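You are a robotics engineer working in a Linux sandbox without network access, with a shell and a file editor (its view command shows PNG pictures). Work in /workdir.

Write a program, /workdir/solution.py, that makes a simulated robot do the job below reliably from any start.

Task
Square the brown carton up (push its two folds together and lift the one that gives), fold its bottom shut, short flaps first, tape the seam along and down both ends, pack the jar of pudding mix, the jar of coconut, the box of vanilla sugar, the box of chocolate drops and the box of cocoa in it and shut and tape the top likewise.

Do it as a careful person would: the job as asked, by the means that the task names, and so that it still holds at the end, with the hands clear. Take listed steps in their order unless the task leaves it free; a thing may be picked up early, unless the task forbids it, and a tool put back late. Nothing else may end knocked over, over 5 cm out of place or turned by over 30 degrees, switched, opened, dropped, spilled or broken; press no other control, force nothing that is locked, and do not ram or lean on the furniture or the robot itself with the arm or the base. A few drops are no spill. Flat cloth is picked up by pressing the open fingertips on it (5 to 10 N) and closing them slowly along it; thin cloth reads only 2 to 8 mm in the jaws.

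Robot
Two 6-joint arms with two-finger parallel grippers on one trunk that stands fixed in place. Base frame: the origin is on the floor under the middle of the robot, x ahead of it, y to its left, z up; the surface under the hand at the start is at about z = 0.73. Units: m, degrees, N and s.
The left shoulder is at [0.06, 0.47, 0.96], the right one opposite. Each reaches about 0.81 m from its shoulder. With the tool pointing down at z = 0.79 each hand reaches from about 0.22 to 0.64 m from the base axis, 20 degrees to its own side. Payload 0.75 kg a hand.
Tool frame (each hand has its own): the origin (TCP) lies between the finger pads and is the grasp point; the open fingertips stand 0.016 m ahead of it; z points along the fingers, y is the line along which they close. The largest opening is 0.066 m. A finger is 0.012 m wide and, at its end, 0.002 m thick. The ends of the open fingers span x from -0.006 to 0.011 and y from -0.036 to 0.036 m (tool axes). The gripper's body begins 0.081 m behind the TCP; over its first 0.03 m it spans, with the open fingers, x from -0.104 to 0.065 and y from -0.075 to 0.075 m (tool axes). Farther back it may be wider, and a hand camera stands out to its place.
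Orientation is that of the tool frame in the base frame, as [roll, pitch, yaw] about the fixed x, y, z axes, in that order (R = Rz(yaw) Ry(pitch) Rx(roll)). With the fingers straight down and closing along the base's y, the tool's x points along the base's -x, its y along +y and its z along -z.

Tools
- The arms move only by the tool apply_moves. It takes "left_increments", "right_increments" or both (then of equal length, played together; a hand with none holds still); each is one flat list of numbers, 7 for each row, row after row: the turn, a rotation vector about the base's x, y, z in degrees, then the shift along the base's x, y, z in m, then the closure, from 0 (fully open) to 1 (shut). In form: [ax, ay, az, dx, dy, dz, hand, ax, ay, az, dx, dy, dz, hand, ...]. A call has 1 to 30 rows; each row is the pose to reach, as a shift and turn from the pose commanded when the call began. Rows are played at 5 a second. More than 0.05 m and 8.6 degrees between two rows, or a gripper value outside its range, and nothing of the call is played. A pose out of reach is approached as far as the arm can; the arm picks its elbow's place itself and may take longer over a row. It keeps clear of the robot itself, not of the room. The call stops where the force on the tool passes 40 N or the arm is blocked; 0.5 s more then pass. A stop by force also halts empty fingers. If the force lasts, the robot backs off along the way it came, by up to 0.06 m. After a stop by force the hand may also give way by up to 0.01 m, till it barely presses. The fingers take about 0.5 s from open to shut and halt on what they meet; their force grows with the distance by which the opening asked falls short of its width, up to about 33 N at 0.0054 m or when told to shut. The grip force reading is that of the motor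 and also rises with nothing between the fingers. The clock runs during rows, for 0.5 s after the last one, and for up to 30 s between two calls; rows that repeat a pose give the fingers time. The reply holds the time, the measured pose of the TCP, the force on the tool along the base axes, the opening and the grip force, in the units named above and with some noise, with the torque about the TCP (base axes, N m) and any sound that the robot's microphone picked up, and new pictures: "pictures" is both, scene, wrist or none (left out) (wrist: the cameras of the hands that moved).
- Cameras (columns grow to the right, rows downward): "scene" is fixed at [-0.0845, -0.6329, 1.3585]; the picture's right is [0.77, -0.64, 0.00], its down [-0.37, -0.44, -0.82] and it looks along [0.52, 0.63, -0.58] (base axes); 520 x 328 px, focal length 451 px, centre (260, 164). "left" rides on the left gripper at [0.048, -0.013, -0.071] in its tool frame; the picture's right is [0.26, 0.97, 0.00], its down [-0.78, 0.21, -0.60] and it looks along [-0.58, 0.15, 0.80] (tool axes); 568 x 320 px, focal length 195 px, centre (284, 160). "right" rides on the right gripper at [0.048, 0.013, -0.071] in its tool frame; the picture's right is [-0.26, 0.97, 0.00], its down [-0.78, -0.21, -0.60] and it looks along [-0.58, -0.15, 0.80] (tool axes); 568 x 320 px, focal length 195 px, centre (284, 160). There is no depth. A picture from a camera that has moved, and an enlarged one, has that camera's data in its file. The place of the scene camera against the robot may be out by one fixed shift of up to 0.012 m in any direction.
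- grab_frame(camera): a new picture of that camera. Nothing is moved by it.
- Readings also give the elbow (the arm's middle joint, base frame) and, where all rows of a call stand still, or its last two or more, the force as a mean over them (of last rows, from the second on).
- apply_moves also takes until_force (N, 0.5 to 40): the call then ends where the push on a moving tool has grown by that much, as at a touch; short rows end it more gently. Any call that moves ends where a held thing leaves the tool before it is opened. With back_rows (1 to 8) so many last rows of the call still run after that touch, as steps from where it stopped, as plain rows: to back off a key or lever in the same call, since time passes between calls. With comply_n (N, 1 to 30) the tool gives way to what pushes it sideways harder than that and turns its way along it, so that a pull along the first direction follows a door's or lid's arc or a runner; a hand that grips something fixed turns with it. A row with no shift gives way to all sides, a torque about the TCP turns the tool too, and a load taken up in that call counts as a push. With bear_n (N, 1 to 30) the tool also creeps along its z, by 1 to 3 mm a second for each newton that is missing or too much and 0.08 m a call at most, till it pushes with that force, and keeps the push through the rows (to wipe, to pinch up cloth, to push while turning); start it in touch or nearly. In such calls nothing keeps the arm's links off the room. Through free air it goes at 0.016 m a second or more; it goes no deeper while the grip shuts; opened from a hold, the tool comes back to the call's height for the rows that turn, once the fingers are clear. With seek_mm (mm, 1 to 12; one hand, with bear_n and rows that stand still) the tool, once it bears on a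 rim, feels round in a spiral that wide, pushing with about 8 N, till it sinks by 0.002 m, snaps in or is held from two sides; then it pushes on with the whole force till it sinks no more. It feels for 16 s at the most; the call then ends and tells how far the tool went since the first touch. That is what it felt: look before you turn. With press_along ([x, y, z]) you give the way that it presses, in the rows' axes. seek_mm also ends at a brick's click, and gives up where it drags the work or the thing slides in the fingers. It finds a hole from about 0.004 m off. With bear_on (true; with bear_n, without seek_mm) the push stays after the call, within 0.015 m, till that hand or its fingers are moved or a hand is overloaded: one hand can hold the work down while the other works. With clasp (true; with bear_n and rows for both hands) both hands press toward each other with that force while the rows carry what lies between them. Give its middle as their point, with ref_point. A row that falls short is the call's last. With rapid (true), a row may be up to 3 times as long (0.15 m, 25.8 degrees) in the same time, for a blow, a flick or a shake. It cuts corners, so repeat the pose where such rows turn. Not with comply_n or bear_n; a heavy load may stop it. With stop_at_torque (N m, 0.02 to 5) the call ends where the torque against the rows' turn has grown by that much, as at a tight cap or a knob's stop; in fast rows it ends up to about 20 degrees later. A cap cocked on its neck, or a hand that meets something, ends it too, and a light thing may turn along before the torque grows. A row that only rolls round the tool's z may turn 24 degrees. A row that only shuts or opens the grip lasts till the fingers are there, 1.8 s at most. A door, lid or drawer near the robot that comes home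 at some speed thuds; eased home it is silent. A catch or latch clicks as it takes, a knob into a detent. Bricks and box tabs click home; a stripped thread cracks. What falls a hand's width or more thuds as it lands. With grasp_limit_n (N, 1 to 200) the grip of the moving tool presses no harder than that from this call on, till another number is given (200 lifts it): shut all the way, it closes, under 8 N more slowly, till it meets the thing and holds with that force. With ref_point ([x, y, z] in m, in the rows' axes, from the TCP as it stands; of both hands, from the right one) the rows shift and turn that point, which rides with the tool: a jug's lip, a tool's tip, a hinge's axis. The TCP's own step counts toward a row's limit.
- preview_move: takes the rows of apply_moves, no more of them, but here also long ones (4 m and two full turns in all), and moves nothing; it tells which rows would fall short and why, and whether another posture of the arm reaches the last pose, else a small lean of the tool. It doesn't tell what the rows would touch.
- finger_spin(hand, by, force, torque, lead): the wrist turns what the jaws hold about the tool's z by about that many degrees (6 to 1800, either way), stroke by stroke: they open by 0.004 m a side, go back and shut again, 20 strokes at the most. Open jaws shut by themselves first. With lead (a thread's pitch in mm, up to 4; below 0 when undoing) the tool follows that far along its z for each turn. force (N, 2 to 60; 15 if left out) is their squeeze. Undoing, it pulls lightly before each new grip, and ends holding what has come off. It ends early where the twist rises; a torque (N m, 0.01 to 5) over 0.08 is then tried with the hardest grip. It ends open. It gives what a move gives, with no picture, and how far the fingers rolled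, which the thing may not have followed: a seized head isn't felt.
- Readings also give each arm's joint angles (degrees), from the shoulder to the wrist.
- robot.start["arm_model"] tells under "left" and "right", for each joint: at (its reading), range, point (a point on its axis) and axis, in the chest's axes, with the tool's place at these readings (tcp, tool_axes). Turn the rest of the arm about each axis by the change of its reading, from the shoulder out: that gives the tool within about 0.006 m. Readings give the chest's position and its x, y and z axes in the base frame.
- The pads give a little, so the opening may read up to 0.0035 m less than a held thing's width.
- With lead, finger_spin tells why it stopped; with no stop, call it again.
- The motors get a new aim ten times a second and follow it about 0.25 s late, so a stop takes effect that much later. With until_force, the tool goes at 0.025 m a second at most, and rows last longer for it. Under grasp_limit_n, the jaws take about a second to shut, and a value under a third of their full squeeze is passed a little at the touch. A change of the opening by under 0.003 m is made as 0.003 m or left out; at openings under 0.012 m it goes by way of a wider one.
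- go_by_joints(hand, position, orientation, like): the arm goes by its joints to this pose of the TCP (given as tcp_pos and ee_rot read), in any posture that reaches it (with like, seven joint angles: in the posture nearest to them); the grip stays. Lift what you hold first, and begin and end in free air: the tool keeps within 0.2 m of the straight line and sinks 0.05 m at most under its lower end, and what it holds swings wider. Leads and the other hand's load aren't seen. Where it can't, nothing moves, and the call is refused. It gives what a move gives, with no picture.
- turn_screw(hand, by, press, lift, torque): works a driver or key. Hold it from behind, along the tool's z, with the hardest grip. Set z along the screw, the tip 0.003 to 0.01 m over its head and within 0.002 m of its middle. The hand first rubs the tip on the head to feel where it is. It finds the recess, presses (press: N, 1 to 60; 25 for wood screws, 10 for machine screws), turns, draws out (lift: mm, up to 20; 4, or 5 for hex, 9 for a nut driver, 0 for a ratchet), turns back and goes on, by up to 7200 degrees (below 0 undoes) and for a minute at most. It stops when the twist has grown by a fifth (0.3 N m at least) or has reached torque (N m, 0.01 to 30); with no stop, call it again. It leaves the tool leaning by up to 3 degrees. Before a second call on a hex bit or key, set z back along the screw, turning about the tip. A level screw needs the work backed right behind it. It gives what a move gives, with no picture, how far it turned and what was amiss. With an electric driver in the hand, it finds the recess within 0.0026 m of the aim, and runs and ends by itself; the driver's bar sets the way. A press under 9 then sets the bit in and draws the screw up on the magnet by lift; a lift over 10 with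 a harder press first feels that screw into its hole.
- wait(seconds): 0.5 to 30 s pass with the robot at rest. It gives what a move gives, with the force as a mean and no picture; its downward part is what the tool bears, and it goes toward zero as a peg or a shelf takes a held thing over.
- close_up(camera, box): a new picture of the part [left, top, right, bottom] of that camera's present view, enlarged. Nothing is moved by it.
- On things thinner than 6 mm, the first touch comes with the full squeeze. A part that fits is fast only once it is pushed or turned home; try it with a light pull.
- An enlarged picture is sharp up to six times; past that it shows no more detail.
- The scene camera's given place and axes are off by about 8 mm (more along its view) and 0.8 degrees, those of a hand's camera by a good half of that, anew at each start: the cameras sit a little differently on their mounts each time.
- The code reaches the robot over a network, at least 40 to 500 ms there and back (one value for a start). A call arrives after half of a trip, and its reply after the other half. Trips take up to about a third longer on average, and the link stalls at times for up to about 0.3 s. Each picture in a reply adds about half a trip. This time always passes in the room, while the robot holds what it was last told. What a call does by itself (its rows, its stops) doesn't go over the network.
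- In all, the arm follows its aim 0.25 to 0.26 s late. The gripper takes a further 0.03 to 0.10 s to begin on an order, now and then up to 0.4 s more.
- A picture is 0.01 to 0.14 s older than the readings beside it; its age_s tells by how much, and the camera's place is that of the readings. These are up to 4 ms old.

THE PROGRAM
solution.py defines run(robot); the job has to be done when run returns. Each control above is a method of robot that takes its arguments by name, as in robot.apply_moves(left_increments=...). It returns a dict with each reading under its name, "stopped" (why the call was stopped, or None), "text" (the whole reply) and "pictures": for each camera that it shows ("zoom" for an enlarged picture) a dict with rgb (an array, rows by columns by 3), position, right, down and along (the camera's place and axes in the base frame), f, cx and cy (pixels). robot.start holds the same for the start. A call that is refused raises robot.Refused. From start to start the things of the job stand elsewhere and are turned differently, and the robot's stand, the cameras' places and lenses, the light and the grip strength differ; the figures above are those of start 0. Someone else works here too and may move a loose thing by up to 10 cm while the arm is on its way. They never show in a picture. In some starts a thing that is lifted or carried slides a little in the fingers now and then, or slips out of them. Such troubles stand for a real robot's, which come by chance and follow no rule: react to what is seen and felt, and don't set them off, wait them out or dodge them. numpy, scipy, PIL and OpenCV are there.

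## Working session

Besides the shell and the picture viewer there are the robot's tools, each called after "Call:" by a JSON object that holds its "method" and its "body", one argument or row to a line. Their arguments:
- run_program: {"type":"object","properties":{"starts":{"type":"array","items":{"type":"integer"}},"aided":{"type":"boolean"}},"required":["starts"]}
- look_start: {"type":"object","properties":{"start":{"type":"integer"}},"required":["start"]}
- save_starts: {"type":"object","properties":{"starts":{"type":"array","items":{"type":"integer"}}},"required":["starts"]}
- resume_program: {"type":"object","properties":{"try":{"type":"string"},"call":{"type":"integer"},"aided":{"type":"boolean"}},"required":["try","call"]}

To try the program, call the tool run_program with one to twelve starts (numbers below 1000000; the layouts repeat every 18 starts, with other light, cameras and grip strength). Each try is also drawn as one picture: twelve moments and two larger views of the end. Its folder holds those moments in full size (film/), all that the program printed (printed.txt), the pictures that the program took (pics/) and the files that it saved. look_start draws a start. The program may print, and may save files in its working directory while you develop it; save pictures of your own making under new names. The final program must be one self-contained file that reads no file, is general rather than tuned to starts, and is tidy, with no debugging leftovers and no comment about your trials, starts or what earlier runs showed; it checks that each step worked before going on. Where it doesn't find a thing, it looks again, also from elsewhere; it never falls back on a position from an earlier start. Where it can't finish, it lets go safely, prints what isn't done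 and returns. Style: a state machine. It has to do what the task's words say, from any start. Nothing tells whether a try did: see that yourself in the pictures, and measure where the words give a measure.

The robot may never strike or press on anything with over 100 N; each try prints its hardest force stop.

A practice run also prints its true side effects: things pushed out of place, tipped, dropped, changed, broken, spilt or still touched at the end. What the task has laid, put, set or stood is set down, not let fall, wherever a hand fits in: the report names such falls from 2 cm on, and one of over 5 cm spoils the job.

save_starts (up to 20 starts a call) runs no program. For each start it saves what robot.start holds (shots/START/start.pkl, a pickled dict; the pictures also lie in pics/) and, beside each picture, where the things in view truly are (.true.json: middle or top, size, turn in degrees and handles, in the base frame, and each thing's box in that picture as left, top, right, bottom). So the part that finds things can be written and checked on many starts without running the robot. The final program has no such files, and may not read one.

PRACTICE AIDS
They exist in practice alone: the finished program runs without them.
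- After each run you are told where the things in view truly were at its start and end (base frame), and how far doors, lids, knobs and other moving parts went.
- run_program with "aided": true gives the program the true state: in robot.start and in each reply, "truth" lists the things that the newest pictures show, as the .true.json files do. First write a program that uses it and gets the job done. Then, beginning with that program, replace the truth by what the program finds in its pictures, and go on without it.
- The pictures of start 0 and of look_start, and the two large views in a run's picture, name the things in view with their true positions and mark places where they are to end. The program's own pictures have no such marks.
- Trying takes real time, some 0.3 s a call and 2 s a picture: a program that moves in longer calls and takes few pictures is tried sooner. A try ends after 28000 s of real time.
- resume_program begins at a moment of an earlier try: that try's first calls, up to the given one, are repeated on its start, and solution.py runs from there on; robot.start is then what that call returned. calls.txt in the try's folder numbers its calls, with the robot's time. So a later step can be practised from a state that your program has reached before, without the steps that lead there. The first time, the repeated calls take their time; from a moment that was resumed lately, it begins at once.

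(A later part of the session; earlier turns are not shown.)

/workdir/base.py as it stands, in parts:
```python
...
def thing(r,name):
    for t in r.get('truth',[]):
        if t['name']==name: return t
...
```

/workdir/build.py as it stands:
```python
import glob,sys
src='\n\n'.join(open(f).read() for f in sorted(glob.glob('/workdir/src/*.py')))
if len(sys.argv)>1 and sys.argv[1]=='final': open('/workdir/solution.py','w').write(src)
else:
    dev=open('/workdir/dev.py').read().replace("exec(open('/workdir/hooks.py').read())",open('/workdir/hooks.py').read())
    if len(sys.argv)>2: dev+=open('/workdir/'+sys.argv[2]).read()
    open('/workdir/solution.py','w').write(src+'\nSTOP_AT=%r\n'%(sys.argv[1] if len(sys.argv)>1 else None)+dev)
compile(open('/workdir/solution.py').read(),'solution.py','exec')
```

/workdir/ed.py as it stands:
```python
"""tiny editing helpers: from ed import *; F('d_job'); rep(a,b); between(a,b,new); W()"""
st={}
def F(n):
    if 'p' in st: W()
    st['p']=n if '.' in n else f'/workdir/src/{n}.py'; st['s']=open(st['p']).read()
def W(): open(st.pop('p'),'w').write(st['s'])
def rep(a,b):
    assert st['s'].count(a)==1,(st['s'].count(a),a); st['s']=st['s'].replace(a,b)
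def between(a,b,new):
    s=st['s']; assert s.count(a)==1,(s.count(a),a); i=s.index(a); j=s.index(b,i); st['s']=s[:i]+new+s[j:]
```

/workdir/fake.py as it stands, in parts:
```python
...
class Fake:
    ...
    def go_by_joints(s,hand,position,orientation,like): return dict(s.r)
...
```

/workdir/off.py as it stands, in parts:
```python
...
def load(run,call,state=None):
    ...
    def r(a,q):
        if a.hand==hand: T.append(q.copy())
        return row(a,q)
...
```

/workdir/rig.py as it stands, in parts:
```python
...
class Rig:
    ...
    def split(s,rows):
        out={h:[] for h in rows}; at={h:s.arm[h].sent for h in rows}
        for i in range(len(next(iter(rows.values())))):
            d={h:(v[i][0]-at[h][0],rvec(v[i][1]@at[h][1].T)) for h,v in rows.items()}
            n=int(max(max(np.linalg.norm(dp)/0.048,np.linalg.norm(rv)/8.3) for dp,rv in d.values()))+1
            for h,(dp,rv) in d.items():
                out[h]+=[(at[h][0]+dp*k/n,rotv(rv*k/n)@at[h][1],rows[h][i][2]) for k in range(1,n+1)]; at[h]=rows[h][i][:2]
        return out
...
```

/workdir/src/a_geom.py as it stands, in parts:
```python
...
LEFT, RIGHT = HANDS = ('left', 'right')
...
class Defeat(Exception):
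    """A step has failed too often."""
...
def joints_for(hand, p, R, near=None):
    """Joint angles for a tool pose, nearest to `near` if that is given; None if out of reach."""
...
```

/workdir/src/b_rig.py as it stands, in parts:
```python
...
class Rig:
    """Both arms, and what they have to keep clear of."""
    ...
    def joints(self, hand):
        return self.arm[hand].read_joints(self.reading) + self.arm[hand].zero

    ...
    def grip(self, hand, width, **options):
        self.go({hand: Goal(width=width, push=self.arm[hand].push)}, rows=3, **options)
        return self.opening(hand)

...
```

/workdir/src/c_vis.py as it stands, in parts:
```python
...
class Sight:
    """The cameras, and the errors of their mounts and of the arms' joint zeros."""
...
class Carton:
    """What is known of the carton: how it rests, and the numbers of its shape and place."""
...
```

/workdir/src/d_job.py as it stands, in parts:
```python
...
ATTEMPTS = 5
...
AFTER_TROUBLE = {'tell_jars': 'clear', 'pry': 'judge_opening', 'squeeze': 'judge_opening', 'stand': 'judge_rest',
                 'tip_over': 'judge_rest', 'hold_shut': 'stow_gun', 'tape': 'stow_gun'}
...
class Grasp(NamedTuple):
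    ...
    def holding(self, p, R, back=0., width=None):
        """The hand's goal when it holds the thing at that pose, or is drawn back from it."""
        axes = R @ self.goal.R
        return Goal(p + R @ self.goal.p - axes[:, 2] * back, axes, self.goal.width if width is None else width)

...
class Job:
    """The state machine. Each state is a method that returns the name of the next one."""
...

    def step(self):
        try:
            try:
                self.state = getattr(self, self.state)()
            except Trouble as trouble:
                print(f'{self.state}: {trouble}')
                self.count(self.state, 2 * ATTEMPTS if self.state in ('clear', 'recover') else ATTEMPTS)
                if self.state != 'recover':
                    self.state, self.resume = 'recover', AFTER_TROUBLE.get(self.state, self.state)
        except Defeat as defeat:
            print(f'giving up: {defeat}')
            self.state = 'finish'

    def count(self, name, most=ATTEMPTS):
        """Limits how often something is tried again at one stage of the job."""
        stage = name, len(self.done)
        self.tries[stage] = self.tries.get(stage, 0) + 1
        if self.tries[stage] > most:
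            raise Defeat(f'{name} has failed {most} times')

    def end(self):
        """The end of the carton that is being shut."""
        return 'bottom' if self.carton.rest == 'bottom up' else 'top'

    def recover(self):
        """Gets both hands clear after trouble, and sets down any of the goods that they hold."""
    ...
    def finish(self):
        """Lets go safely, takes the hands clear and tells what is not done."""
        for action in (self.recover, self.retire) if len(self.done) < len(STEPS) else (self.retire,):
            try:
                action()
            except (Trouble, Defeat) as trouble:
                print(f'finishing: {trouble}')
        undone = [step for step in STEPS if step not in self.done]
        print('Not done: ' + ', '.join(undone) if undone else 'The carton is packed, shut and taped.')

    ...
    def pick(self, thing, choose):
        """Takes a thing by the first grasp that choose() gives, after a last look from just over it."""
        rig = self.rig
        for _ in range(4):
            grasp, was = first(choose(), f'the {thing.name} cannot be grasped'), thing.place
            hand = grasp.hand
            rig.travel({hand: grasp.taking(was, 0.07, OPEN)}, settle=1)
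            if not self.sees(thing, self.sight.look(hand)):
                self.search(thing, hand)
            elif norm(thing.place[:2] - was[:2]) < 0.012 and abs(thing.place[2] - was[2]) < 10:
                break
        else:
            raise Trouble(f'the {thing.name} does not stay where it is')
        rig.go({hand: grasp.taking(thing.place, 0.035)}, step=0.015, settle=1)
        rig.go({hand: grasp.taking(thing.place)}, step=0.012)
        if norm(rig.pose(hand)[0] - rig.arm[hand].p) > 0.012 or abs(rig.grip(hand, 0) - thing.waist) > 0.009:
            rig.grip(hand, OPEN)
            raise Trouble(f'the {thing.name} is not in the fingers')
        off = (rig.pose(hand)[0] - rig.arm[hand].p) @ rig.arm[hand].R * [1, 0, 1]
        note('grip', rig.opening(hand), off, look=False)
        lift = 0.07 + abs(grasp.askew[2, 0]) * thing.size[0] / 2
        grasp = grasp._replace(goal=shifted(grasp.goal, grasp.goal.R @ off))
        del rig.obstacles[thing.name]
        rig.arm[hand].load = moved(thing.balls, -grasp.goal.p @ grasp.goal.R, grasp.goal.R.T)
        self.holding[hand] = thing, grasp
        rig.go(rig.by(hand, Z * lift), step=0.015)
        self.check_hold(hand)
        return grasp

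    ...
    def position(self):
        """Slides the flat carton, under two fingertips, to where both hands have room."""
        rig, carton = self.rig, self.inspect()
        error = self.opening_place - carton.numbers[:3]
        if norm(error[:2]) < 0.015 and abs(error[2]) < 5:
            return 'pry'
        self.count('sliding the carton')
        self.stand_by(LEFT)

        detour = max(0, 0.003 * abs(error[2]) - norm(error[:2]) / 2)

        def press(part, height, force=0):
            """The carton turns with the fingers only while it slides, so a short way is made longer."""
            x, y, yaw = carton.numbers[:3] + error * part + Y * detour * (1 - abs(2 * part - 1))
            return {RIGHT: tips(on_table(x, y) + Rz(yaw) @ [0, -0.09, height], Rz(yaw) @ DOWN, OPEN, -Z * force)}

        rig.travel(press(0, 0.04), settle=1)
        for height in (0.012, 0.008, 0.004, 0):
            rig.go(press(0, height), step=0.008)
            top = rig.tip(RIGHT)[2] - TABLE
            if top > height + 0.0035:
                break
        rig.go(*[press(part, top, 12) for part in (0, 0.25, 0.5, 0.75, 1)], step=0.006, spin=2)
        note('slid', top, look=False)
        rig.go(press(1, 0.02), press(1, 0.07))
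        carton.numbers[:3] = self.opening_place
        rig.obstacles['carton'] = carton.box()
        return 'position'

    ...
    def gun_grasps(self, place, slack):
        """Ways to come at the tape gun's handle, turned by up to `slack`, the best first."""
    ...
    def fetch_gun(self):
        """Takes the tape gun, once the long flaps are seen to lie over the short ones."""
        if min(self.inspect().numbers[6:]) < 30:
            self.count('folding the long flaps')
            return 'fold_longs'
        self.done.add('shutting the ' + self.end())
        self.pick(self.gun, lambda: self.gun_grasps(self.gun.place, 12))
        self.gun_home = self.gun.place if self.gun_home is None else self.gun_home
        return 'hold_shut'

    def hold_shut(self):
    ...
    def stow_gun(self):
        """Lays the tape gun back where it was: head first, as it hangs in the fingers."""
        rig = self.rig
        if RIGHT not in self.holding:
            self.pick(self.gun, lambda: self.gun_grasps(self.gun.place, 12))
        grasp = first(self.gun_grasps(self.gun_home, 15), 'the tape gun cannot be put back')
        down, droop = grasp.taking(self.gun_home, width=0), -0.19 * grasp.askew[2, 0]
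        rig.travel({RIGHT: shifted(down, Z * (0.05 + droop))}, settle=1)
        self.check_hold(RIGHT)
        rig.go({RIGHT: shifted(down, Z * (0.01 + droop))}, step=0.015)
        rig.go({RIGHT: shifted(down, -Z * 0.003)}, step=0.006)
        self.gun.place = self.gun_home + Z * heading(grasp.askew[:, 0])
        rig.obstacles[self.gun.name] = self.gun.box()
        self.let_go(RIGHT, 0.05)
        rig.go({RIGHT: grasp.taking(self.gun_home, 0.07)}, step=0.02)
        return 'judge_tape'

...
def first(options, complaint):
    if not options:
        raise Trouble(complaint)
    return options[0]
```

Call:
{"method": "resume_program", "body": {
  "try": "079_start13",
  "call": 122,
  "aided": true
}}

```text
start 13: the program ran to its end; ended at 259 s after 18 calls; force stops 0; side effects: none; picture: runs/081_start13/film.png
truly, at the start (base frame, m): brown carton middle [0.357, -0.221, 0.732], turned -65.0 degrees; jar of pudding mix middle [0.447, 0.21, 0.763], turned 8.0 degrees; brown carton inside top [0.316, -0.24, 0.808], turned -65.0 degrees; jar of coconut middle [0.365, 0.203, 0.763], turned 172.0 degrees; box of vanilla sugar middle [0.324, -0.023, 0.748], turned 168.0 degrees; box of chocolate drops middle [0.446, 0.015, 0.749], turned 99.0 degrees; box of cocoa middle [0.564, 0.204, 0.761], turned -123.0 degrees; brown carton left wall middle [0.342, -0.189, 0.738], turned to 2.0 degrees (shut 90.0, open 0.0); brown carton left bottom flap middle [0.265, -0.225, 0.738], turned to 0.0 degrees (shut 90.0, open 0.0); brown carton front bottom flap middle [0.276, -0.259, 0.732], turned to 0.0 degrees (shut 90.0, open 0.0); brown carton left top flap middle [0.419, -0.154, 0.738], turned to 0.0 degrees (shut 90.0, open 0.0); brown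 carton back wall middle [0.42, -0.357, 0.741], turned to 178.0 degrees (shut 90.0, open 0.0); brown carton back bottom flap middle [0.339, -0.395, 0.741], turned to 0.0 degrees (shut 90.0, open 0.0); brown carton front top flap middle [0.437, -0.184, 0.732], turned to 0.0 degrees (shut 90.0, open 0.0); brown carton back top flap middle [0.501, -0.32, 0.741], turned to 0.0 degrees (shut 90.0, open 0.0)
truly, at the end (base frame, m): brown carton middle [0.413, -0.148, 0.732], turned -84.0 degrees; jar of pudding mix middle [0.463, 0.443, 0.763], turned 37.0 degrees; brown carton inside top [0.369, -0.153, 0.808], turned -84.0 degrees; jar of coconut middle [0.443, 0.323, 0.763], turned -168.0 degrees; box of vanilla sugar middle [0.322, 0.304, 0.748], turned -163.0 degrees; box of chocolate drops middle [0.545, 0.362, 0.749], turned 136.0 degrees; brown carton left bottom flap middle [0.325, -0.122, 0.738], turned to 0.0 degrees (shut 90.0, open 0.0); brown carton left wall middle [0.41, -0.113, 0.738], turned to 2.0 degrees (shut 90.0, open 0.0); brown carton back bottom flap middle [0.34, -0.306, 0.741], turned to 0.0 degrees (shut 90.0, open 0.0); brown carton front bottom flap middle [0.325, -0.157, 0.732], turned to 0.1 degrees (shut 90.0, open 0.0); brown carton back wall middle [0.428, -0.298, 0.741], turned to 178.0 degrees (shut 90.0, open 0.0); brown carton left top flap middle [0.494, -0.105, 0.738], turned to 0.0 degrees (shut 90.0, open 0.0); brown carton front top flap middle [0.502, -0.139, 0.732], turned to 0.1 degrees (shut 90.0, open 0.0); brown carton back top flap middle [0.517, -0.289, 0.741], turned to 0.0 degrees (shut 90.0, open 0.0); red tape gun middle [0.446, -0.644, 0.759], turned -1.0 degrees
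truly, parts that move: brown carton left wall turns from 90 (shut) to 0 (open) degrees: 2 at the start, 2 to 2 on the way, 2 at the end; brown carton left bottom flap turns from 90 (shut) to 0 (open) degrees: 0 at the start, 0 to 0 on the way, 0 at the end; brown carton front bottom flap turns from 90 (shut) to 0 (open) degrees: 0 at the start, 0 to 0.1 on the way, 0.1 at the end; brown carton left top flap turns from 90 (shut) to 0 (open) degrees: 0 at the start, 0 to 0 on the way, 0 at the end; brown carton back wall turns from 90 (shut) to 0 (open) degrees: 178 at the start, 178 to 178 on the way, 178 at the end; brown carton back bottom flap turns from 90 (shut) to 0 (open) degrees: 0 at the start, 0 to 0 on the way, 0 at the end; brown carton front top flap turns from 90 (shut) to 0 (open) degrees: 0 at the start, 0 to 0.1 on the way, 0.1 at the end; brown carton back top flap turns from 90 (shut) to 0 (open) degrees: 0 at the start, 0 to 0 on the way, 0 at the end
```

```bash
cd /workdir; cat runs/081_start13/log.txt | cut -c1-170
```

```text
checkpoint distance [0.088 0.528] clock 227.2
== position call 123 t 228 real 1 cpu 1
   measured #127 lying q 0.83/1 [ 0.365 -0.222] [24.  2.] err [ 8.3 -0.8 -0.7] w=2.0
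   slid #133 15.1 |  | lag [-3.  2. -1.] [-5.  1.  0.] F 7 26
== position call 135 t 253 real 42 cpu 1
   measured #139 lying q 0.80/1 [ 0.422 -0.152] [5. 1.] err [ 8.4 -3.5 -1. ] w=2.0
== END pry call 140 t 259 real 51 cpu 1
```

```bash
cd /workdir; sed -i 's/if norm(error\[:2\]) < 0.015 and abs(error\[2\]) < 5:/if norm(error[:2]) < 0.015 and abs(error[2]) < 4:/' src/d_job.py; python build.py None; cat fake.py | cut -c1-260; grep "^==" runs/079_start0/log.txt | awk '{printf "%s:%s:%s ", $2,$4,$6}'
```

```text
"""kinematic stand-in for the robot, to catch plain errors offline"""
import pickle,numpy as np,solution as S
from scipy.spatial.transform import Rotation
class Fake:
    class Refused(Exception): pass
    def __init__(s,start=0):
        s.start=pickle.load(open(f'/workdir/shots/{start}/start.pkl','rb')); s.r=dict(s.start); s.cmd={h:(np.array(s.r[h+'_tcp_pos']),Rotation.from_euler('xyz',s.r[h+'_ee_rot'],degrees=True).as_matrix()) for h in S.HANDS}; s.q={h:np.delete(s.r[h+'_joint angles
    def apply_moves(s,pictures=None,**a):
        for h in S.HANDS:
            if h+'_increments' not in a: continue
            rows=np.reshape(a[h+'_increments'],(-1,7)); p0,R0=s.cmd[h]
            for w in rows: p,R=p0+w[3:6],S.turn(w[:3])@R0; s.q[h]=S.follow(h,p,R,s.q[h])
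            s.cmd[h]=p,R; s.r.update({h+'_tcp_pos':p,h+'_ee_rot':Rotation.from_matrix(R).as_euler('xyz',degrees=True),h+'_joint angles':np.insert(s.q[h],2,0),h+'_opening':(1-w[6])*0.066})
        s.r['clock']+=len(rows)/5+0.8; return dict(s.r)
    def go_by_joints(s,hand,position,orientation,like): return dict(s.r)
    def wait(s,seconds): s.r['clock']+=seconds; return dict(s.r)
    def grab_frame(s,camera):
        pic=dict(s.start['pictures'][camera])
        if camera!='scene': p,A=S.lens_pose(camera,s.q[camera],np.zeros(12)); pic.update(position=p,right=A[0],down=A[1],along=A[2])
        s.r['clock']+=0.4; return dict(s.r,pictures={camera:pic})
survey:1:1 tell_jars:39:86 clear:48:102 clear:63:122 clear:78:143 clear:92:165 clear:108:190 clear:124:217 position:125:218 position:136:235 pry:141:241 judge_opening:159:272 squeeze:164:277 judge_opening:185:327 stand:190:332 judge_rest:202:356 fold_shorts:207:361 fold_longs:220:387 fold_longs:233:407 fetch_gun:253:459 hold_shut:266:477 tape:273:493 stow_gun:320:554 judge_tape:328:576 tip_over:334:585 judge_rest:344:605 stand:349:613 judge_rest:361:637 splay:366:641 splay:377:660 pack:382:666 pack:405:693 pack:427:720 pack:449:748 pack:472:777 pack:495:806 fold_shorts:496:807 fold_shorts:509:826 fold_longs:522:855 fold_longs:535:876 fetch_gun:557:933 hold_shut:569:950 tape:577:966 stow_gun:617:1021 judge_tape:625:1042 finish:630:1050 END:call:t 
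```

```bash
cd /workdir; cat > t52.py <<'E'
"""fuzz: stop each move of each state in turn, then run recover and what follows"""
from off import *
import io,contextlib,traceback,collections
run=sys.argv[1]; only=sys.argv[2:]
S.Job.sees=lambda *a:True; S.Carton.measure=lambda *a:1.; S.Job.pinch=lambda j,h:j.rig.grip(h,0); S.Carton.taped_share=lambda *a:1; S.Sight.look=lambda *a:[]
S.note=lambda *a,**k:None; S.packed=lambda *a:None
pick=S.Job.pick
def pk(j,t,c): j.want=t; r=pick(j,t,c); j.want=None; return r
S.Job.pick=pk
def opening(rig,h):
    j=S.JOB; t=j.holding.get(h,(getattr(j,'want',None),))[0]
    return max(rig.reading[h+'_opening'],t.waist if t else 0)
S.Rig.opening=opening
seen=set()
for l in open(f'runs/{run}/log.txt'):
    if not l.startswith('==') or 'END' in l: continue
    w=l.split(); state,call=w[1],int(w[3])
    if state in('survey','tell_jars') or (only and state not in only) or (state in('clear','pack') and state in seen): continue
    seen.add(state); res=[]
    for k in range(1,60):
        if state=='tape' and k%3: continue
        job=load(run,call); fk=job.rig.robot.r; am=fk.apply_moves; n=[0]
        def bad(pictures=None,**a):
            n[0]+=1; fk.r['stopped']=None; fk.r['text']='heard: rip'
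            if n[0]==k:
                a={h:v[:7*((len(v)//7+1)//2)] if h.endswith('increments') else v for h,v in a.items()}
                return dict(am(**a),stopped='injected')
            return am(**a)
        fk.apply_moves=bad; out=io.StringIO(); seq=[]
        try:
            with contextlib.redirect_stdout(out):
                job.step()
                if n[0]<k: break
                for i in range(3):
                    if job.state is None: break
                    seq.append(job.state); job.step()
        except Exception: print(state,call,k,seq,traceback.format_exc(limit=-2)); continue
        more=[m for m in out.getvalue().split('\n') if m and 'injected' not in m and not m.startswith(' ')]
        if more: res.append(f'{k}:{more[0][:60]}x{len(more)}')
    print(state,call,k,'moves',*res,sep=' | ',flush=True)
E
timeout 560 python t52.py 079_start0 2>&1 | cut -c1-600
```

```text
clear | 48 | 14 | moves
position | 125 | 11 | moves
position | 136 | 2 | moves
pry | 141 | 15 | moves | 2:judge_opening: the left arm ended in another posturex1 | 3:judge_opening: the left arm ended in another posturex1 | 4:judge_opening: the left arm ended in another posturex1 | 5:judge_opening: the left arm ended in another posturex1 | 6:judge_opening: the left arm ended in another posturex1 | 7:judge_opening: the left arm ended in another posturex1 | 8:judge_opening: the left arm ended in another posturex1 | 9:judge_opening: the left arm ended in another posturex1 | 10:judge_opening: the left arm ended in another posturex1 | 11:judge_opening: the left arm ended in ano
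judge_opening | 159 | 2 | moves
squeeze | 164 | 15 | moves
judge_opening | 185 | 2 | moves
stand | 190 | 12 | moves
judge_rest | 202 | 2 | moves
fold_shorts | 207 | 7 | moves
fold_longs | 220 | 10 | moves | 7:fold_longs: the right arm ended in another posturex1 | 8:fold_longs: the right arm ended in another posturex1 | 9:fold_longs: the right arm ended in another posturex1
fold_longs | 233 | 13 | moves | 3:fold_longs: the right arm ended in another posturex1 | 4:fold_longs: the right arm ended in another posturex1 | 5:fold_longs: the right arm ended in another posturex1 | 7:fold_longs: the flap under the left hand does not go downx1 | 8:fold_longs: the flap under the left hand does not go downx1 | 9:fold_longs: the flap under the left hand does not go downx1 | 10:fold_longs: the flap under the left hand does not go downx1 | 11:fetch_gun: the right arm ended in another posturex1 | 12:fetch_gun: the right arm ended in another posturex1
fetch_gun 253 8 ['recover', 'fetch_gun'] Traceback (most recent call last):
  File "/workdir/t52.py", line 8, in pk
    def pk(j,t,c): j.want=t; r=pick(j,t,c); j.want=None; return r
                               ~~~~^^^^^^^
  File "/workdir/solution.py", line 1431, in pick
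    del rig.obstacles[thing.name]
        ~~~~~~~~~~~~~^^^^^^^^^^^^
KeyError: 'tape gun'

fetch_gun | 253 | 9 | moves
hold_shut | 266 | 6 | moves
tape | 273 | 9 | moves
stow_gun | 320 | 8 | moves
judge_tape | 328 | 3 | moves
tip_over | 334 | 7 | moves | 2:judge_rest: the left arm ended in another posturex1 | 3:judge_rest: the left arm ended in another posturex1 | 4:judge_rest: the left arm ended in another posturex1
judge_rest | 344 | 2 | moves
stand | 349 | 12 | moves
judge_rest | 361 | 2 | moves
splay | 366 | 6 | moves
splay | 377 | 2 | moves
pack | 382 | 16 | moves | 1:pack: the left arm ended in another posturex1 | 2:pack: the left arm ended in another posturex1 | 3:pack: the left arm ended in another posturex1 | 4:pack: the left arm ended in another posturex1 | 5:pack: the left arm ended in another posturex1 | 6:pack: the left arm ended in another posturex1 | 7:pack: the left arm ended in another posturex1 | 10:pack: the jar of pudding mix is not in the fingersx1 | 12:pack: the jar of pudding mix is not in the fingersx1 | 13:pack: the jar of pudding mix is not in the fingersx1 | 14:pack: the jar of coconut is not in the fingersx
fold_shorts | 496 | 10 | moves
fold_shorts | 509 | 7 | moves
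fold_longs | 522 | 10 | moves | 8:fold_longs: the right arm ended in another posturex1
fold_longs | 535 | 14 | moves | 3:fold_longs: the flap under the left hand does not go downx1 | 4:fold_longs: the flap under the left hand does not go downx1 | 5:fold_longs: the flap under the left hand does not go downx1 | 6:fold_longs: the flap under the left hand does not go downx1 | 7:fold_longs: the flap under the left hand does not go downx1 | 8:fold_longs: the flap under the left hand does not go downx1 | 9:fold_longs: the flap under the left hand does not go downx1 | 10:fold_longs: the flap under the left hand does not go downx1 | 11:fold_longs: the flap under the left hand does not go
fetch_gun 557 8 ['recover', 'fetch_gun'] Traceback (most recent call last):
  File "/workdir/t52.py", line 8, in pk
    def pk(j,t,c): j.want=t; r=pick(j,t,c); j.want=None; return r
                               ~~~~^^^^^^^
  File "/workdir/solution.py", line 1431, in pick
    del rig.obstacles[thing.name]
        ~~~~~~~~~~~~~^^^^^^^^^^^^
KeyError: 'tape gun'

fetch_gun | 557 | 9 | moves
hold_shut | 569 | 6 | moves
tape | 577 | 39 | moves | 3:stow_gun: the right arm ended in another posturex1 | 6:stow_gun: the right arm ended in another posturex1 | 9:stow_gun: the right arm ended in another posturex1 | 12:stow_gun: the right arm ended in another posturex1 | 15:stow_gun: the right arm ended in another posturex1 | 18:stow_gun: the right arm ended in another posturex1 | 21:stow_gun: the right arm ended in another posturex1 | 24:stow_gun: the right arm ended in another posturex1 | 27:stow_gun: the right arm ended in another posturex1 | 30:stow_gun: the right arm ended in another posturex1 | 33:stow_gun: the 
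stow_gun | 617 | 8 | moves
judge_tape | 625 | 2 | moves | 1:The carton is packed, shut and taped.x1
finish | 630 | 3 | moves | 1:The carton is packed, shut and taped.x1 | 2:The carton is packed, shut and taped.x1
```

```bash
cd /workdir; cat > t53.py <<'E'
exec(open('t52.py').read().split("seen=set()")[0])
np.set_printoptions(precision=0,suppress=True)
tr=S.Rig.travel
def travel(rig,goals,settle=0):
    q0={h:rig.arm[h].q.copy() for h in goals}
    try: tr(rig,goals,settle)
    except S.Trouble as t:
        if 'posture' in str(t):
            for h,g in goals.items(): print('>>',h,'from',q0[h],'to',S.joints_for(h,g.p,g.R),'got',rig.joints(h),file=sys.stderr)
        raise
S.Rig.travel=travel
for call,k in ((141,3),(220,8),(233,4),(334,3),(382,2),(577,6)):
    job=load(run,call); fk=job.rig.robot.r; am=fk.apply_moves; n=[0]
    def bad(pictures=None,**a):
        n[0]+=1; fk.r['stopped']=None; fk.r['text']='heard: rip'
        if n[0]==k:
            a={h:v[:7*((len(v)//7+1)//2)] if h.endswith('increments') else v for h,v in a.items()}
            return dict(am(**a),stopped='injected')
        return am(**a)
    fk.apply_moves=bad; print(call,job.state,file=sys.stderr)
    with contextlib.redirect_stdout(io.StringIO()):
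        for i in range(5): job.step()
E
python t53.py 079_start0
```

```text
141 pry
>> left from [ 74.  33.  87. -29.  22. 122.] to [60. 49. 43.  0. 71. -1.] got [59. 56. 20.  4. 85. -2.]
>> right from [-14.  11. 140.  51.  51. -55.] to [ 35.  -9. 131.   1.  40.  -4.] got [ 34. -10. 130.   2.  39.  -6.]
220 fold_longs
>> right from [ 43.  17.  76.   0.  87. 166.] to [ 33. -17. 134.  35.  31. -52.] got [ 35. -19. 132.  25.  32. -41.]
233 fold_longs
>> right from [ 43.  17.  76.   0.  87. 166.] to [ 33. -17. 134.  35.  31. -52.] got [ 33. -18. 129.  27.  38. -44.]
334 tip_over
>> left from [ 36.  39.  92. 106.  47. -18.] to [58. 25. 61.  0. 76. -2.] got [57. 25. 51.  3. 84. -5.]
>> right from [ 17.  28. 158. 142.  87. -35.] to [ 41. -16. 113.   1.  65.  -3.] got [ 41. -17. 110.   2.  68.  -5.]
382 pack
>> left from [  18.   23.  105.   20.   74. -145.] to [ 53.  40.  48.  13.  67. -29.] got [ 53.  43.  37.  10.  75. -27.]
577 tape
>> right from [ 35.   1.  86.   1.  47. -21.] to [-28.  13. 146. 122.  32.  25.] got [-29.   6. 144. 102.  27.  47.]
```

```bash
cd /workdir; cat > e1.py <<'E'
from ed import *
F('d_job')
between("    def step(self):","    def end(self):",'''    def step(self):
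        state = self.state
        try:
            self.state = getattr(self, state)()
        except Defeat as defeat:
            print(f'giving up: {defeat}')
            self.state = 'finish'
        except Exception as trouble:
            print(f'{state}: {trouble}')
            faulted(trouble)
            if state != 'recover':
                self.resume = AFTER_TROUBLE.get(state, state)
            self.state = 'recover' if self.tried(state) <= ATTEMPTS * (1 + (state in ('clear', 'recover'))) else 'finish'

    def tried(self, name):
        """Counts one more try of something at this stage of the job."""
        stage = name, len(self.done)
        self.tries[stage] = self.tries.get(stage, 0) + 1
        return self.tries[stage]

    def count(self, name, most=ATTEMPTS):
        if self.tried(name) > most:
            raise Defeat(f'{name} has failed {most} times')

''')
rep("            except (Trouble, Defeat) as trouble:\n","            except Exception as trouble:\n")
rep("""        self.pick(self.gun, lambda: self.gun_grasps(self.gun.place, 12))
        self.gun_home = self.gun.place if self.gun_home is None else self.gun_home
        return 'hold_shut'
""","""        self.take_gun()
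        return 'hold_shut'

    def take_gun(self):
        if RIGHT not in self.holding:
            self.pick(self.gun, lambda: self.gun_grasps(self.gun.place, 12))
""")
rep("""        if RIGHT not in self.holding:
            self.pick(self.gun, lambda: self.gun_grasps(self.gun.place, 12))
        grasp = first(""","""        self.take_gun()
        grasp = first(""")
rep("""        self.holding[hand] = thing, grasp
""","""        self.holding[hand] = thing, grasp
        if thing is self.gun and self.gun_home is None:
            self.gun_home = thing.place
""")
F('hooks.py')
st['s']+='''
def faulted(e):
    import traceback
    if not isinstance(e, Trouble): print('CRASH', traceback.format_exc(limit=-3))
'''
F('fake.py')
rep("    def go_by_joints(s,hand,position,orientation,like): return dict(s.r)","""    def go_by_joints(s,hand,position,orientation,like):
        s.q[hand]=np.delete(like,2); s.cmd[hand]=np.array(position),Rotation.from_euler('xyz',orientation,degrees=True).as_matrix()
        s.r.update({hand+'_tcp_pos':np.array(position),hand+'_ee_rot':orientation,hand+'_joint angles':np.array(like)}); return dict(s.r)""")
W()
E
python e1.py; python build.py None; timeout 500 python t52.py 079_start0 pry fetch_gun tip_over fold_longs pack tape 2>&1 | cut -c1-300
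```

```text
pry | 141 | 15 | moves
fold_longs | 220 | 10 | moves
fold_longs | 233 | 13 | moves
fetch_gun | 253 | 9 | moves
tape | 273 | 9 | moves
tip_over | 334 | 7 | moves
pack | 382 | 16 | moves
fold_longs | 522 | 10 | moves
fold_longs | 535 | 14 | moves
fetch_gun | 557 | 9 | moves
tape | 577 | 39 | moves
```

Call:
{"method": "run_program", "body": {
  "starts": [19,27,31,32,24,35,21,25,28,29,30,34],
  "aided": true
}}

```text
start 19: the program ran to its end; ended at 1257 s after 679 calls; force stops 0; side effects: none; picture: runs/082_start19/film.png
truly, at the start (base frame, m): jar of pudding mix middle [0.57, 0.091, 0.763], turned -45.0 degrees; brown carton inside top [0.305, -0.232, 0.808], turned -76.0 degrees; jar of coconut middle [0.331, 0.013, 0.763], turned 103.0 degrees; box of vanilla sugar middle [0.553, -0.076, 0.748], turned 114.0 degrees; box of chocolate drops middle [0.441, 0.024, 0.749], turned -95.0 degrees; box of cocoa middle [0.309, 0.091, 0.761], turned -104.0 degrees; brown carton left wall middle [0.339, -0.187, 0.738], turned to 2.0 degrees (shut 90.0, open 0.0); brown carton front top flap middle [0.434, -0.199, 0.732], turned to 0.0 degrees (shut 90.0, open 0.0); brown carton back wall middle [0.385, -0.367, 0.741], turned to 178.0 degrees (shut 90.0, open 0.0); brown carton left top flap middle [0.421, -0.166, 0.738], turned to 0.0 degrees (shut 90.0, open 0.0); brown carton back top flap middle [0.471, -0.345, 0.741], turned to 0.0 degrees (shut 90.0, open 0.0); brown carton front bottom flap middle [0.262, -0.243, 0.732], turned to 0.0 degrees (shut 90.0, open 0.0); brown carton left bottom flap middle [0.257, -0.208, 0.738], turned to 0.0 degrees (shut 90.0, open 0.0); brown carton back bottom flap middle [0.299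, -0.389, 0.741], turned to 0.0 degrees (shut 90.0, open 0.0); carton leaflet middle [0.728, -0.344, 0.863], turned -97.0 degrees
truly, at the end (base frame, m): brown carton middle [0.364, -0.22, 0.782], turned 146.0 degrees; brown carton front top flap middle [0.385, -0.189, 0.833], turned to 90.2 degrees (shut 90.0, open 0.0); brown carton left top flap middle [0.465, -0.198, 0.829], turned to 90.0 degrees (shut 90.0, open 0.0); red tape gun middle [0.41, -0.638, 0.759], turned 0.0 degrees; brown carton left wall middle [0.497, -0.218, 0.782], turned to 87.8 degrees (shut 90.0, open 0.0); brown carton right top flap middle [0.345, -0.112, 0.829], turned to 90.0 degrees (shut 90.0, open 0.0); brown carton back top flap middle [0.424, -0.122, 0.833], turned to 90.3 degrees (shut 90.0, open 0.0); brown carton right wall middle [0.313, -0.092, 0.782], turned to 87.8 degrees (shut 90.0, open 0.0); brown carton back wall middle [0.446, -0.09, 0.782], turned to 92.2 degrees (shut 90.0, open 0.0); carton leaflet middle [0.728, -0.344, 0.863], turned -97.0 degrees
truly, parts that move: brown carton left wall turns from 90 (shut) to 0 (open) degrees: 2 at the start, 2 to 135 on the way, 87.8 at the end; brown carton front top flap turns from 90 (shut) to 0 (open) degrees: 0 at the start, -74.4 to 90.3 on the way, 90.2 at the end; brown carton back wall turns from 90 (shut) to 0 (open) degrees: 178 at the start, 45 to 178 on the way, 92.2 at the end; brown carton left top flap turns from 90 (shut) to 0 (open) degrees: 0 at the start, -5.2 to 111.3 on the way, 90 at the end; brown carton back top flap turns from 90 (shut) to 0 (open) degrees: 0 at the start, -73.6 to 90.7 on the way, 90.3 at the end; brown carton front bottom flap turns from 90 (shut) to 0 (open) degrees: 0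 at the start, -3.9 to 90.3 on the way, 90 at the end; brown carton left bottom flap turns from 90 (shut) to 0 (open) degrees: 0 at the start, -9.3 to 132.4 on the way, 89.7 at the end; brown carton back bottom flap turns from 90 (shut) to 0 (open) degrees: 0 at the start, -8.3 to 90.6 on the way, 90 at the end

start 27: the program ran to its end; ended at 1282 s after 643 calls; force stops 0; side effects: none; picture: runs/082_start27/film.png
truly, at the start (base frame, m): jar of pudding mix middle [0.441, 0.078, 0.763], turned 50.0 degrees; brown carton inside top [0.444, -0.106, 0.808], turned -103.0 degrees; jar of coconut middle [0.34, 0.119, 0.763], turned -102.0 degrees; box of vanilla sugar middle [0.616, 0.266, 0.748], turned -158.0 degrees; box of chocolate drops middle [0.614, 0.136, 0.749], turned -172.0 degrees; box of cocoa middle [0.508, 0.234, 0.761], turned 6.0 degrees; brown carton left bottom flap middle [0.413, -0.063, 0.738], turned to 0.0 degrees (shut 90.0, open 0.0); brown carton front bottom flap middle [0.401, -0.096, 0.732], turned to 0.0 degrees (shut 90.0, open 0.0); brown carton back bottom flap middle [0.366, -0.242, 0.741], turned to 0.0 degrees (shut 90.0, open 0.0); brown carton left wall middle [0.496, -0.083, 0.738], turned to 2.0 degrees (shut 90.0, open 0.0); brown carton back wall middle [0.453, -0.262, 0.741], turned to 178.0 degrees (shut 90.0, open 0.0); brown carton left top flap middle [0.578, -0.102, 0.738], turned to 0.0 degrees (shut 90.0, open 0.0); brown carton front top flap middle [0.574, -0.137, 0.732], turned to 0.0 degrees (shut 90.0, open 0.0); brown carton back top flap middle [0.539, -0.283, 0.741], turned to 0.0 degrees (shut 90.0, open 0.0)
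truly, at the end (base frame, m): brown carton middle [0.373, -0.204, 0.782], turned 148.0 degrees; red tape gun middle [0.454, -0.498, 0.759], turned 14.0 degrees; brown carton front top flap middle [0.393, -0.171, 0.833], turned to 90.2 degrees (shut 90.0, open 0.0); brown carton left top flap middle [0.473, -0.177, 0.829], turned to 90.0 degrees (shut 90.0, open 0.0); brown carton left wall middle [0.506, -0.196, 0.782], turned to 87.6 degrees (shut 90.0, open 0.0); brown carton right top flap middle [0.349, -0.097, 0.829], turned to 90.0 degrees (shut 90.0, open 0.0); brown carton back top flap middle [0.429, -0.102, 0.833], turned to 90.3 degrees (shut 90.0, open 0.0); brown carton right wall middle [0.316, -0.078, 0.782], turned to 87.6 degrees (shut 90.0, open 0.0); brown carton back wall middle [0.449, -0.07, 0.782], turned to 92.4 degrees (shut 90.0, open 0.0)
truly, parts that move: brown carton left bottom flap turns from 90 (shut) to 0 (open) degrees: 0 at the start, -7.3 to 131.9 on the way, 89.7 at the end; brown carton front bottom flap turns from 90 (shut) to 0 (open) degrees: 0 at the start, -4.7 to 90.3 on the way, 90 at the end; brown carton back bottom flap turns from 90 (shut) to 0 (open) degrees: 0 at the start, -8.2 to 90.6 on the way, 90 at the end; brown carton left wall turns from 90 (shut) to 0 (open) degrees: 2 at the start, 2 to 135 on the way, 87.6 at the end; brown carton back wall turns from 90 (shut) to 0 (open) degrees: 178 at the start, 45 to 178 on the way, 92.4 at the end; brown carton left top flap turns from 90 (shut) to 0 (open) degrees: 0 at the start, -5.2 to 110.3 on the way, 90 at the end; brown carton front top flap turns from 90 (shut) to 0 (open) degrees: 0 at the start, -77.7 to 90.3 on the way, 90.2 at the end; brown carton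 back top flap turns from 90 (shut) to 0 (open) degrees: 0 at the start, -77.3 to 90.7 on the way, 90.3 at the end

start 31: the program ran to its end; ended at 1004 s after 606 calls; force stops 1, the hardest at 40 N; side effects: none; picture: runs/082_start31/film.png
truly, at the start (base frame, m): brown carton middle [0.357, -0.221, 0.732], turned -65.0 degrees; jar of pudding mix middle [0.447, 0.21, 0.763], turned 8.0 degrees; brown carton inside top [0.316, -0.24, 0.808], turned -65.0 degrees; jar of coconut middle [0.365, 0.203, 0.763], turned 172.0 degrees; box of vanilla sugar middle [0.324, -0.023, 0.748], turned 168.0 degrees; box of chocolate drops middle [0.446, 0.015, 0.749], turned 99.0 degrees; box of cocoa middle [0.564, 0.204, 0.761], turned -123.0 degrees; brown carton back wall middle [0.42, -0.357, 0.741], turned to 178.0 degrees (shut 90.0, open 0.0); brown carton back top flap middle [0.501, -0.32, 0.741], turned to 0.0 degrees (shut 90.0, open 0.0); brown carton front top flap middle [0.437, -0.184, 0.732], turned to 0.0 degrees (shut 90.0, open 0.0); brown carton back bottom flap middle [0.339, -0.395, 0.741], turned to 0.0 degrees (shut 90.0, open 0.0); brown carton left top flap middle [0.419, -0.154, 0.738], turned to 0.0 degrees (shut 90.0, open 0.0); brown carton left wall middle [0.342, -0.189, 0.738], turned to 2.0 degrees (shut 90.0, open 0.0); brown carton front bottom flap middle [0.276, -0.259, 0.732], turned to 0.0 degrees (shut 90.0, open 0.0); brown carton left bottom flap middle [0.265, -0.225, 0.738], turned to 0.0 degrees (shut 90.0, open 0.0); red tape gun middle [0.446, -0.644, 0.759], turned -1.0 degrees
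truly, at the end (base frame, m): brown carton middle [0.324, -0.195, 0.856], turned -19.0 degrees; jar of pudding mix middle [0.46, 0.443, 0.763], turned 37.0 degrees; brown carton inside top [0.348, -0.123, 0.901], turned -19.0 degrees; jar of coconut middle [0.441, 0.323, 0.763], turned -169.0 degrees; box of vanilla sugar middle [0.321, 0.303, 0.748], turned -162.0 degrees; box of chocolate drops middle [0.542, 0.363, 0.749], turned 136.0 degrees; box of cocoa middle [0.459, 0.584, 0.761], turned -80.0 degrees; brown carton front bottom flap middle [0.336, -0.159, 0.907], turned to 90.3 degrees (shut 90.0, open 0.0); brown carton right bottom flap middle [0.421, -0.146, 0.903], turned to 90.0 degrees (shut 90.0, open 0.0); brown carton front top flap middle [0.324, -0.195, 0.768], turned to 0.1 degrees (shut 90.0, open 0.0); brown carton right wall middle [0.457, -0.159, 0.856], turned to 87.5 degrees (shut 90.0, open 0.0); red tape gun middle [0.46, -0.646, 0.759], turned -1.0 degrees; brown carton left bottom flap middle [0.281, -0.102, 0.903], turned to 90.0 degrees (shut 90.0, open 0.0); brown carton back bottom flap middle [0.366, -0.088, 0.907], turned to 90.3 degrees (shut 90.0, open 0.0); brown carton right top flap middle [0.457, -0.159, 0.772], turned to 0.4 degrees (shut 90.0, open 0.0); brown carton left wall middle [0.245, -0.088, 0.856], turned to 87.5 degrees (shut 90.0, open 0.0)
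truly, parts that move: brown carton back wall turns from 90 (shut) to 0 (open) degrees: 178 at the start, 45 to 178 on the way, 92.5 at the end; brown carton back top flap turns from 90 (shut) to 0 (open) degrees: 0 at the start, -8.4 to 3.8 on the way, 0.2 at the end; brown carton front top flap turns from 90 (shut) to 0 (open) degrees: 0 at the start, -2.6 to 8.5 on the way, 0.1 at the end; brown carton back bottom flap turns from 90 (shut) to 0 (open) degrees: 0 at the start, -11 to 90.5 on the way, 90.3 at the end; brown carton left top flap turns from 90 (shut) to 0 (open) degrees: 0 at the start, -0.4 to 0 on the way, -0.3 at the end; brown carton left wall turns from 90 (shut) to 0 (open) degrees: 2 at the start, 2 to 135 on the way, 87.5 at the end; brown carton front bottom flap turns from 90 (shut) to 0 (open) degrees: 0 at the start, -4.1 to 90.4 on the way, 90.3 at the end; brown carton left bottom flap turns from 90 (shut) to 0 (open) degrees: 0 at the start, -10.2 to 131.9 on the way, 90 at the end

start 32: the program ran to its end; ended at 1112 s after 659 calls; force stops 0; side effects: none; picture: runs/082_start32/film.png
truly, at the start (base frame, m): brown carton middle [0.375, -0.265, 0.732], turned -90.0 degrees; jar of pudding mix middle [0.285, -0.05, 0.763], turned -92.0 degrees; brown carton inside top [0.33, -0.265, 0.808], turned -90.0 degrees; jar of coconut middle [0.34, 0.114, 0.763], turned 56.0 degrees; box of vanilla sugar middle [0.369, -0.027, 0.748], turned 87.0 degrees; box of chocolate drops middle [0.535, -0.139, 0.749], turned -98.0 degrees; box of cocoa middle [0.517, 0.082, 0.761], turned 113.0 degrees; brown carton back wall middle [0.375, -0.415, 0.741], turned to 178.0 degrees (shut 90.0, open 0.0); brown carton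 back bottom flap middle [0.286, -0.415, 0.741], turned to 0.0 degrees (shut 90.0, open 0.0); brown carton back top flap middle [0.464, -0.415, 0.741], turned to 0.0 degrees (shut 90.0, open 0.0); brown carton front bottom flap middle [0.286, -0.265, 0.732], turned to 0.0 degrees (shut 90.0, open 0.0); brown carton left wall middle [0.375, -0.23, 0.738], turned to 2.0 degrees (shut 90.0, open 0.0); brown carton left bottom flap middle [0.29, -0.23, 0.738], turned to 0.0 degrees (shut 90.0, open 0.0); brown carton front top flap middle [0.464, -0.265, 0.732], turned to 0.0 degrees (shut 90.0, open 0.0); brown carton left top flap middle [0.46, -0.23, 0.738], turned to 0.0 degrees (shut 90.0, open 0.0)
truly, at the end (base frame, m): brown carton middle [0.37, -0.216, 0.782], turned 145.0 degrees; brown carton front top flap middle [0.391, -0.184, 0.833], turned to 90.2 degrees (shut 90.0, open 0.0); brown carton left top flap middle [0.471, -0.194, 0.829], turned to 90.0 degrees (shut 90.0, open 0.0); red tape gun middle [0.409, -0.684, 0.759], turned 9.0 degrees; brown carton left wall middle [0.504, -0.215, 0.782], turned to 88.1 degrees (shut 90.0, open 0.0); brown carton right top flap middle [0.352, -0.109, 0.829], turned to 90.0 degrees (shut 90.0, open 0.0); brown carton back top flap middle [0.432, -0.118, 0.833], turned to 90.3 degrees (shut 90.0, open 0.0); carton leaflet middle [0.704, -0.34, 0.863], turned -90.0 degrees; brown carton right wall middle [0.32, -0.088, 0.782], turned to 88.1 degrees (shut 90.0, open 0.0); brown carton back wall middle [0.453, -0.087, 0.782], turned to 91.9 degrees (shut 90.0, open 0.0)
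truly, parts that move: brown carton back wall turns from 90 (shut) to 0 (open) degrees: 178 at the start, 45 to 178 on the way, 91.9 at the end; brown carton back bottom flap turns from 90 (shut) to 0 (open) degrees: 0 at the start, -7.2 to 90.7 on the way, 90 at the end; brown carton back top flap turns from 90 (shut) to 0 (open) degrees: 0 at the start, -75.7 to 90.4 on the way, 90.3 at the end; brown carton front bottom flap turns from 90 (shut) to 0 (open) degrees: 0 at the start, -4 to 90.3 on the way, 90 at the end; brown carton left wall turns from 90 (shut) to 0 (open) degrees: 2 at the start, 2 to 135 on the way, 88.1 at the end; brown carton left bottom flap turns from 90 (shut) to 0 (open) degrees: 0 at the start, -7.7 to 132.5 on the way, 89.7 at the end; brown carton front top flap turns from 90 (shut) to 0 (open) degrees: 0 at the start, -76.7 to 90.3 on the way, 90.2 at the end; brown carton left top flap turns from 90 (shut) to 0 (open) degrees: 0 at the start, -5 to 109.8 on the way, 90 at the end

start 24: the program ran to its end; ended at 1404 s after 730 calls; force stops 0; side effects: none; picture: runs/082_start24/film.png
truly, at the start (base frame, m): jar of pudding mix middle [0.309, 0.116, 0.763], turned 13.0 degrees; brown carton inside top [0.434, -0.089, 0.808], turned -80.0 degrees; jar of coconut middle [0.399, 0.283, 0.763], turned 140.0 degrees; box of vanilla sugar middle [0.414, 0.16, 0.748], turned -124.0 degrees; box of chocolate drops middle [0.633, 0.156, 0.749], turned 112.0 degrees; box of cocoa middle [0.583, 0.255, 0.761], turned 130.0 degrees; brown carton left bottom flap middle [0.389, -0.062, 0.738], turned to 0.0 degrees (shut 90.0, open 0.0); brown carton front bottom flap middle [0.391, -0.097, 0.732], turned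 to 0.0 degrees (shut 90.0, open 0.0); brown carton left wall middle [0.472, -0.047, 0.738], turned to 2.0 degrees (shut 90.0, open 0.0); brown carton back bottom flap middle [0.416, -0.245, 0.741], turned to 0.0 degrees (shut 90.0, open 0.0); brown carton back wall middle [0.504, -0.229, 0.741], turned to 178.0 degrees (shut 90.0, open 0.0); brown carton left top flap middle [0.556, -0.033, 0.738], turned to 0.0 degrees (shut 90.0, open 0.0); brown carton front top flap middle [0.566, -0.067, 0.732], turned to 0.0 degrees (shut 90.0, open 0.0); brown carton back top flap middle [0.591, -0.214, 0.741], turned to 0.0 degrees (shut 90.0, open 0.0)
truly, at the end (base frame, m): brown carton middle [0.361, -0.192, 0.782], turned 149.0 degrees; red tape gun middle [0.444, -0.491, 0.759], turned 25.0 degrees; brown carton front top flap middle [0.38, -0.16, 0.833], turned to 90.2 degrees (shut 90.0, open 0.0); brown carton left top flap middle [0.467, -0.165, 0.829], turned to 90.0 degrees (shut 90.0, open 0.0); brown carton left wall middle [0.499, -0.186, 0.782], turned to 92.1 degrees (shut 90.0, open 0.0); brown carton right top flap middle [0.339, -0.091, 0.829], turned to 90.0 degrees (shut 90.0, open 0.0); brown carton back top flap middle [0.426, -0.097, 0.833], turned to 90.3 degrees (shut 90.0, open 0.0); brown carton right wall middle [0.308, -0.07, 0.782], turned to 92.1 degrees (shut 90.0, open 0.0); brown carton back wall middle [0.445, -0.064, 0.782], turned to 87.9 degrees (shut 90.0, open 0.0)
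truly, parts that move: brown carton left bottom flap turns from 90 (shut) to 0 (open) degrees: 0 at the start, -8.8 to 132.3 on the way, 89.7 at the end; brown carton front bottom flap turns from 90 (shut) to 0 (open) degrees: 0 at the start, -4.2 to 90.4 on the way, 90 at the end; brown carton left wall turns from 90 (shut) to 0 (open) degrees: 2 at the start, 2 to 135 on the way, 92.1 at the end; brown carton back bottom flap turns from 90 (shut) to 0 (open) degrees: 0 at the start, -6.8 to 90.4 on the way, 90 at the end; brown carton back wall turns from 90 (shut) to 0 (open) degrees: 178 at the start, 45 to 178 on the way, 87.9 at the end; brown carton left top flap turns from 90 (shut) to 0 (open) degrees: 0 at the start, -4.9 to 109 on the way, 90 at the end; brown carton front top flap turns from 90 (shut) to 0 (open) degrees: 0 at the start, -75.5 to 90.3 on the way, 90.2 at the end; brown carton back top flap turns from 90 (shut) to 0 (open) degrees: 0 at the start, -76.7 to 90.4 on the way, 90.3 at the end

start 35: the program ran to its end; ended at 1152 s after 738 calls; force stops 1, the hardest at 40 N; side effects: none; picture: runs/082_start35/film.png
truly, at the start (base frame, m): brown carton middle [0.354, -0.101, 0.732], turned -69.0 degrees; jar of pudding mix middle [0.527, 0.218, 0.763], turned -101.0 degrees; brown carton inside top [0.313, -0.117, 0.808], turned -69.0 degrees; jar of coconut middle [0.375, 0.29, 0.763], turned 97.0 degrees; box of vanilla sugar middle [0.503, 0.121, 0.748], turned 121.0 degrees; box of chocolate drops middle [0.394, 0.097, 0.749], turned -15.0 degrees; box of cocoa middle [0.32, 0.208, 0.761], turned 119.0 degrees; brown carton back wall middle [0.408, -0.241, 0.741], turned to 178.0 degrees (shut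 90.0, open 0.0); brown carton back top flap middle [0.491, -0.209, 0.741], turned to 0.0 degrees (shut 90.0, open 0.0); brown carton left wall middle [0.342, -0.068, 0.738], turned to 2.0 degrees (shut 90.0, open 0.0); brown carton back bottom flap middle [0.325, -0.272, 0.741], turned to 0.0 degrees (shut 90.0, open 0.0); brown carton front top flap middle [0.437, -0.069, 0.732], turned to 0.0 degrees (shut 90.0, open 0.0); brown carton front bottom flap middle [0.271, -0.133, 0.732], turned to 0.0 degrees (shut 90.0, open 0.0); brown carton left top flap middle [0.421, -0.037, 0.738], turned to 0.0 degrees (shut 90.0, open 0.0); brown carton left bottom flap middle [0.262, -0.098, 0.738], turned to 0.0 degrees (shut 90.0, open 0.0); carton leaflet middle [0.768, -0.11, 0.863], turned -83.0 degrees
truly, at the end (base frame, m): brown carton middle [0.38, -0.227, 0.782], turned 150.0 degrees; brown carton front top flap middle [0.399, -0.194, 0.833], turned to 90.2 degrees (shut 90.0, open 0.0); red tape gun middle [0.478, -0.578, 0.759], turned 6.0 degrees; brown carton left top flap middle [0.479, -0.197, 0.829], turned to 90.0 degrees (shut 90.0, open 0.0); brown carton right top flap middle [0.352, -0.121, 0.829], turned to 90.0 degrees (shut 90.0, open 0.0); brown carton back top flap middle [0.432, -0.124, 0.833], turned to 90.3 degrees (shut 90.0, open 0.0); brown carton right wall middle [0.318, -0.103, 0.782], turned to 87.7 degrees (shut 90.0, open 0.0); brown carton back wall middle [0.451, -0.091, 0.782], turned to 92.3 degrees (shut 90.0, open 0.0)
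truly, parts that move: brown carton back wall turns from 90 (shut) to 0 (open) degrees: 178 at the start, 45 to 178 on the way, 92.3 at the end; brown carton back top flap turns from 90 (shut) to 0 (open) degrees: 0 at the start, -79.3 to 90.3 on the way, 90.3 at the end; brown carton left wall turns from 90 (shut) to 0 (open) degrees: 2 at the start, 2 to 135 on the way, 87.7 at the end; brown carton back bottom flap turns from 90 (shut) to 0 (open) degrees: 0 at the start, -4.5 to 90.5 on the way, 90 at the end; brown carton front top flap turns from 90 (shut) to 0 (open) degrees: 0 at the start, -73.9 to 90.3 on the way, 90.2 at the end; brown carton front bottom flap turns from 90 (shut) to 0 (open) degrees: 0 at the start, -5.2 to 90.3 on the way, 90 at the end; brown carton left top flap turns from 90 (shut) to 0 (open) degrees: 0 at the start, -5.4 to 110.4 on the way, 90 at the end; brown carton left bottom flap turns from 90 (shut) to 0 (open) degrees: 0 at the start, -8.6 to 131.9 on the way, 89.7 at the end

start 21: the program ran to its end; ended at 1182 s after 625 calls; force stops 0; side effects: none; picture: runs/082_start21/film.png
truly, at the start (base frame, m): brown carton middle [0.294, -0.153, 0.732], turned -88.0 degrees; jar of pudding mix middle [0.489, 0.02, 0.763], turned -91.0 degrees; brown carton inside top [0.25, -0.155, 0.808], turned -88.0 degrees; jar of coconut middle [0.369, 0.117, 0.763], turned -114.0 degrees; box of vanilla sugar middle [0.352, 0.02, 0.748], turned -91.0 degrees; box of chocolate drops middle [0.548, 0.14, 0.749], turned 109.0 degrees; box of cocoa middle [0.339, 0.208, 0.761], turned -154.0 degrees; brown carton back top flap middle [0.389, -0.299, 0.741], turned to 0.0 degrees (shut 90.0, open 0.0);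 brown carton front top flap middle [0.383, -0.149, 0.732], turned to 0.0 degrees (shut 90.0, open 0.0); brown carton left top flap middle [0.378, -0.114, 0.738], turned to 0.0 degrees (shut 90.0, open 0.0); brown carton back wall middle [0.3, -0.303, 0.741], turned to 178.0 degrees (shut 90.0, open 0.0); brown carton left wall middle [0.293, -0.118, 0.738], turned to 2.0 degrees (shut 90.0, open 0.0); carton leaflet middle [0.637, -0.24, 0.863], turned -91.0 degrees
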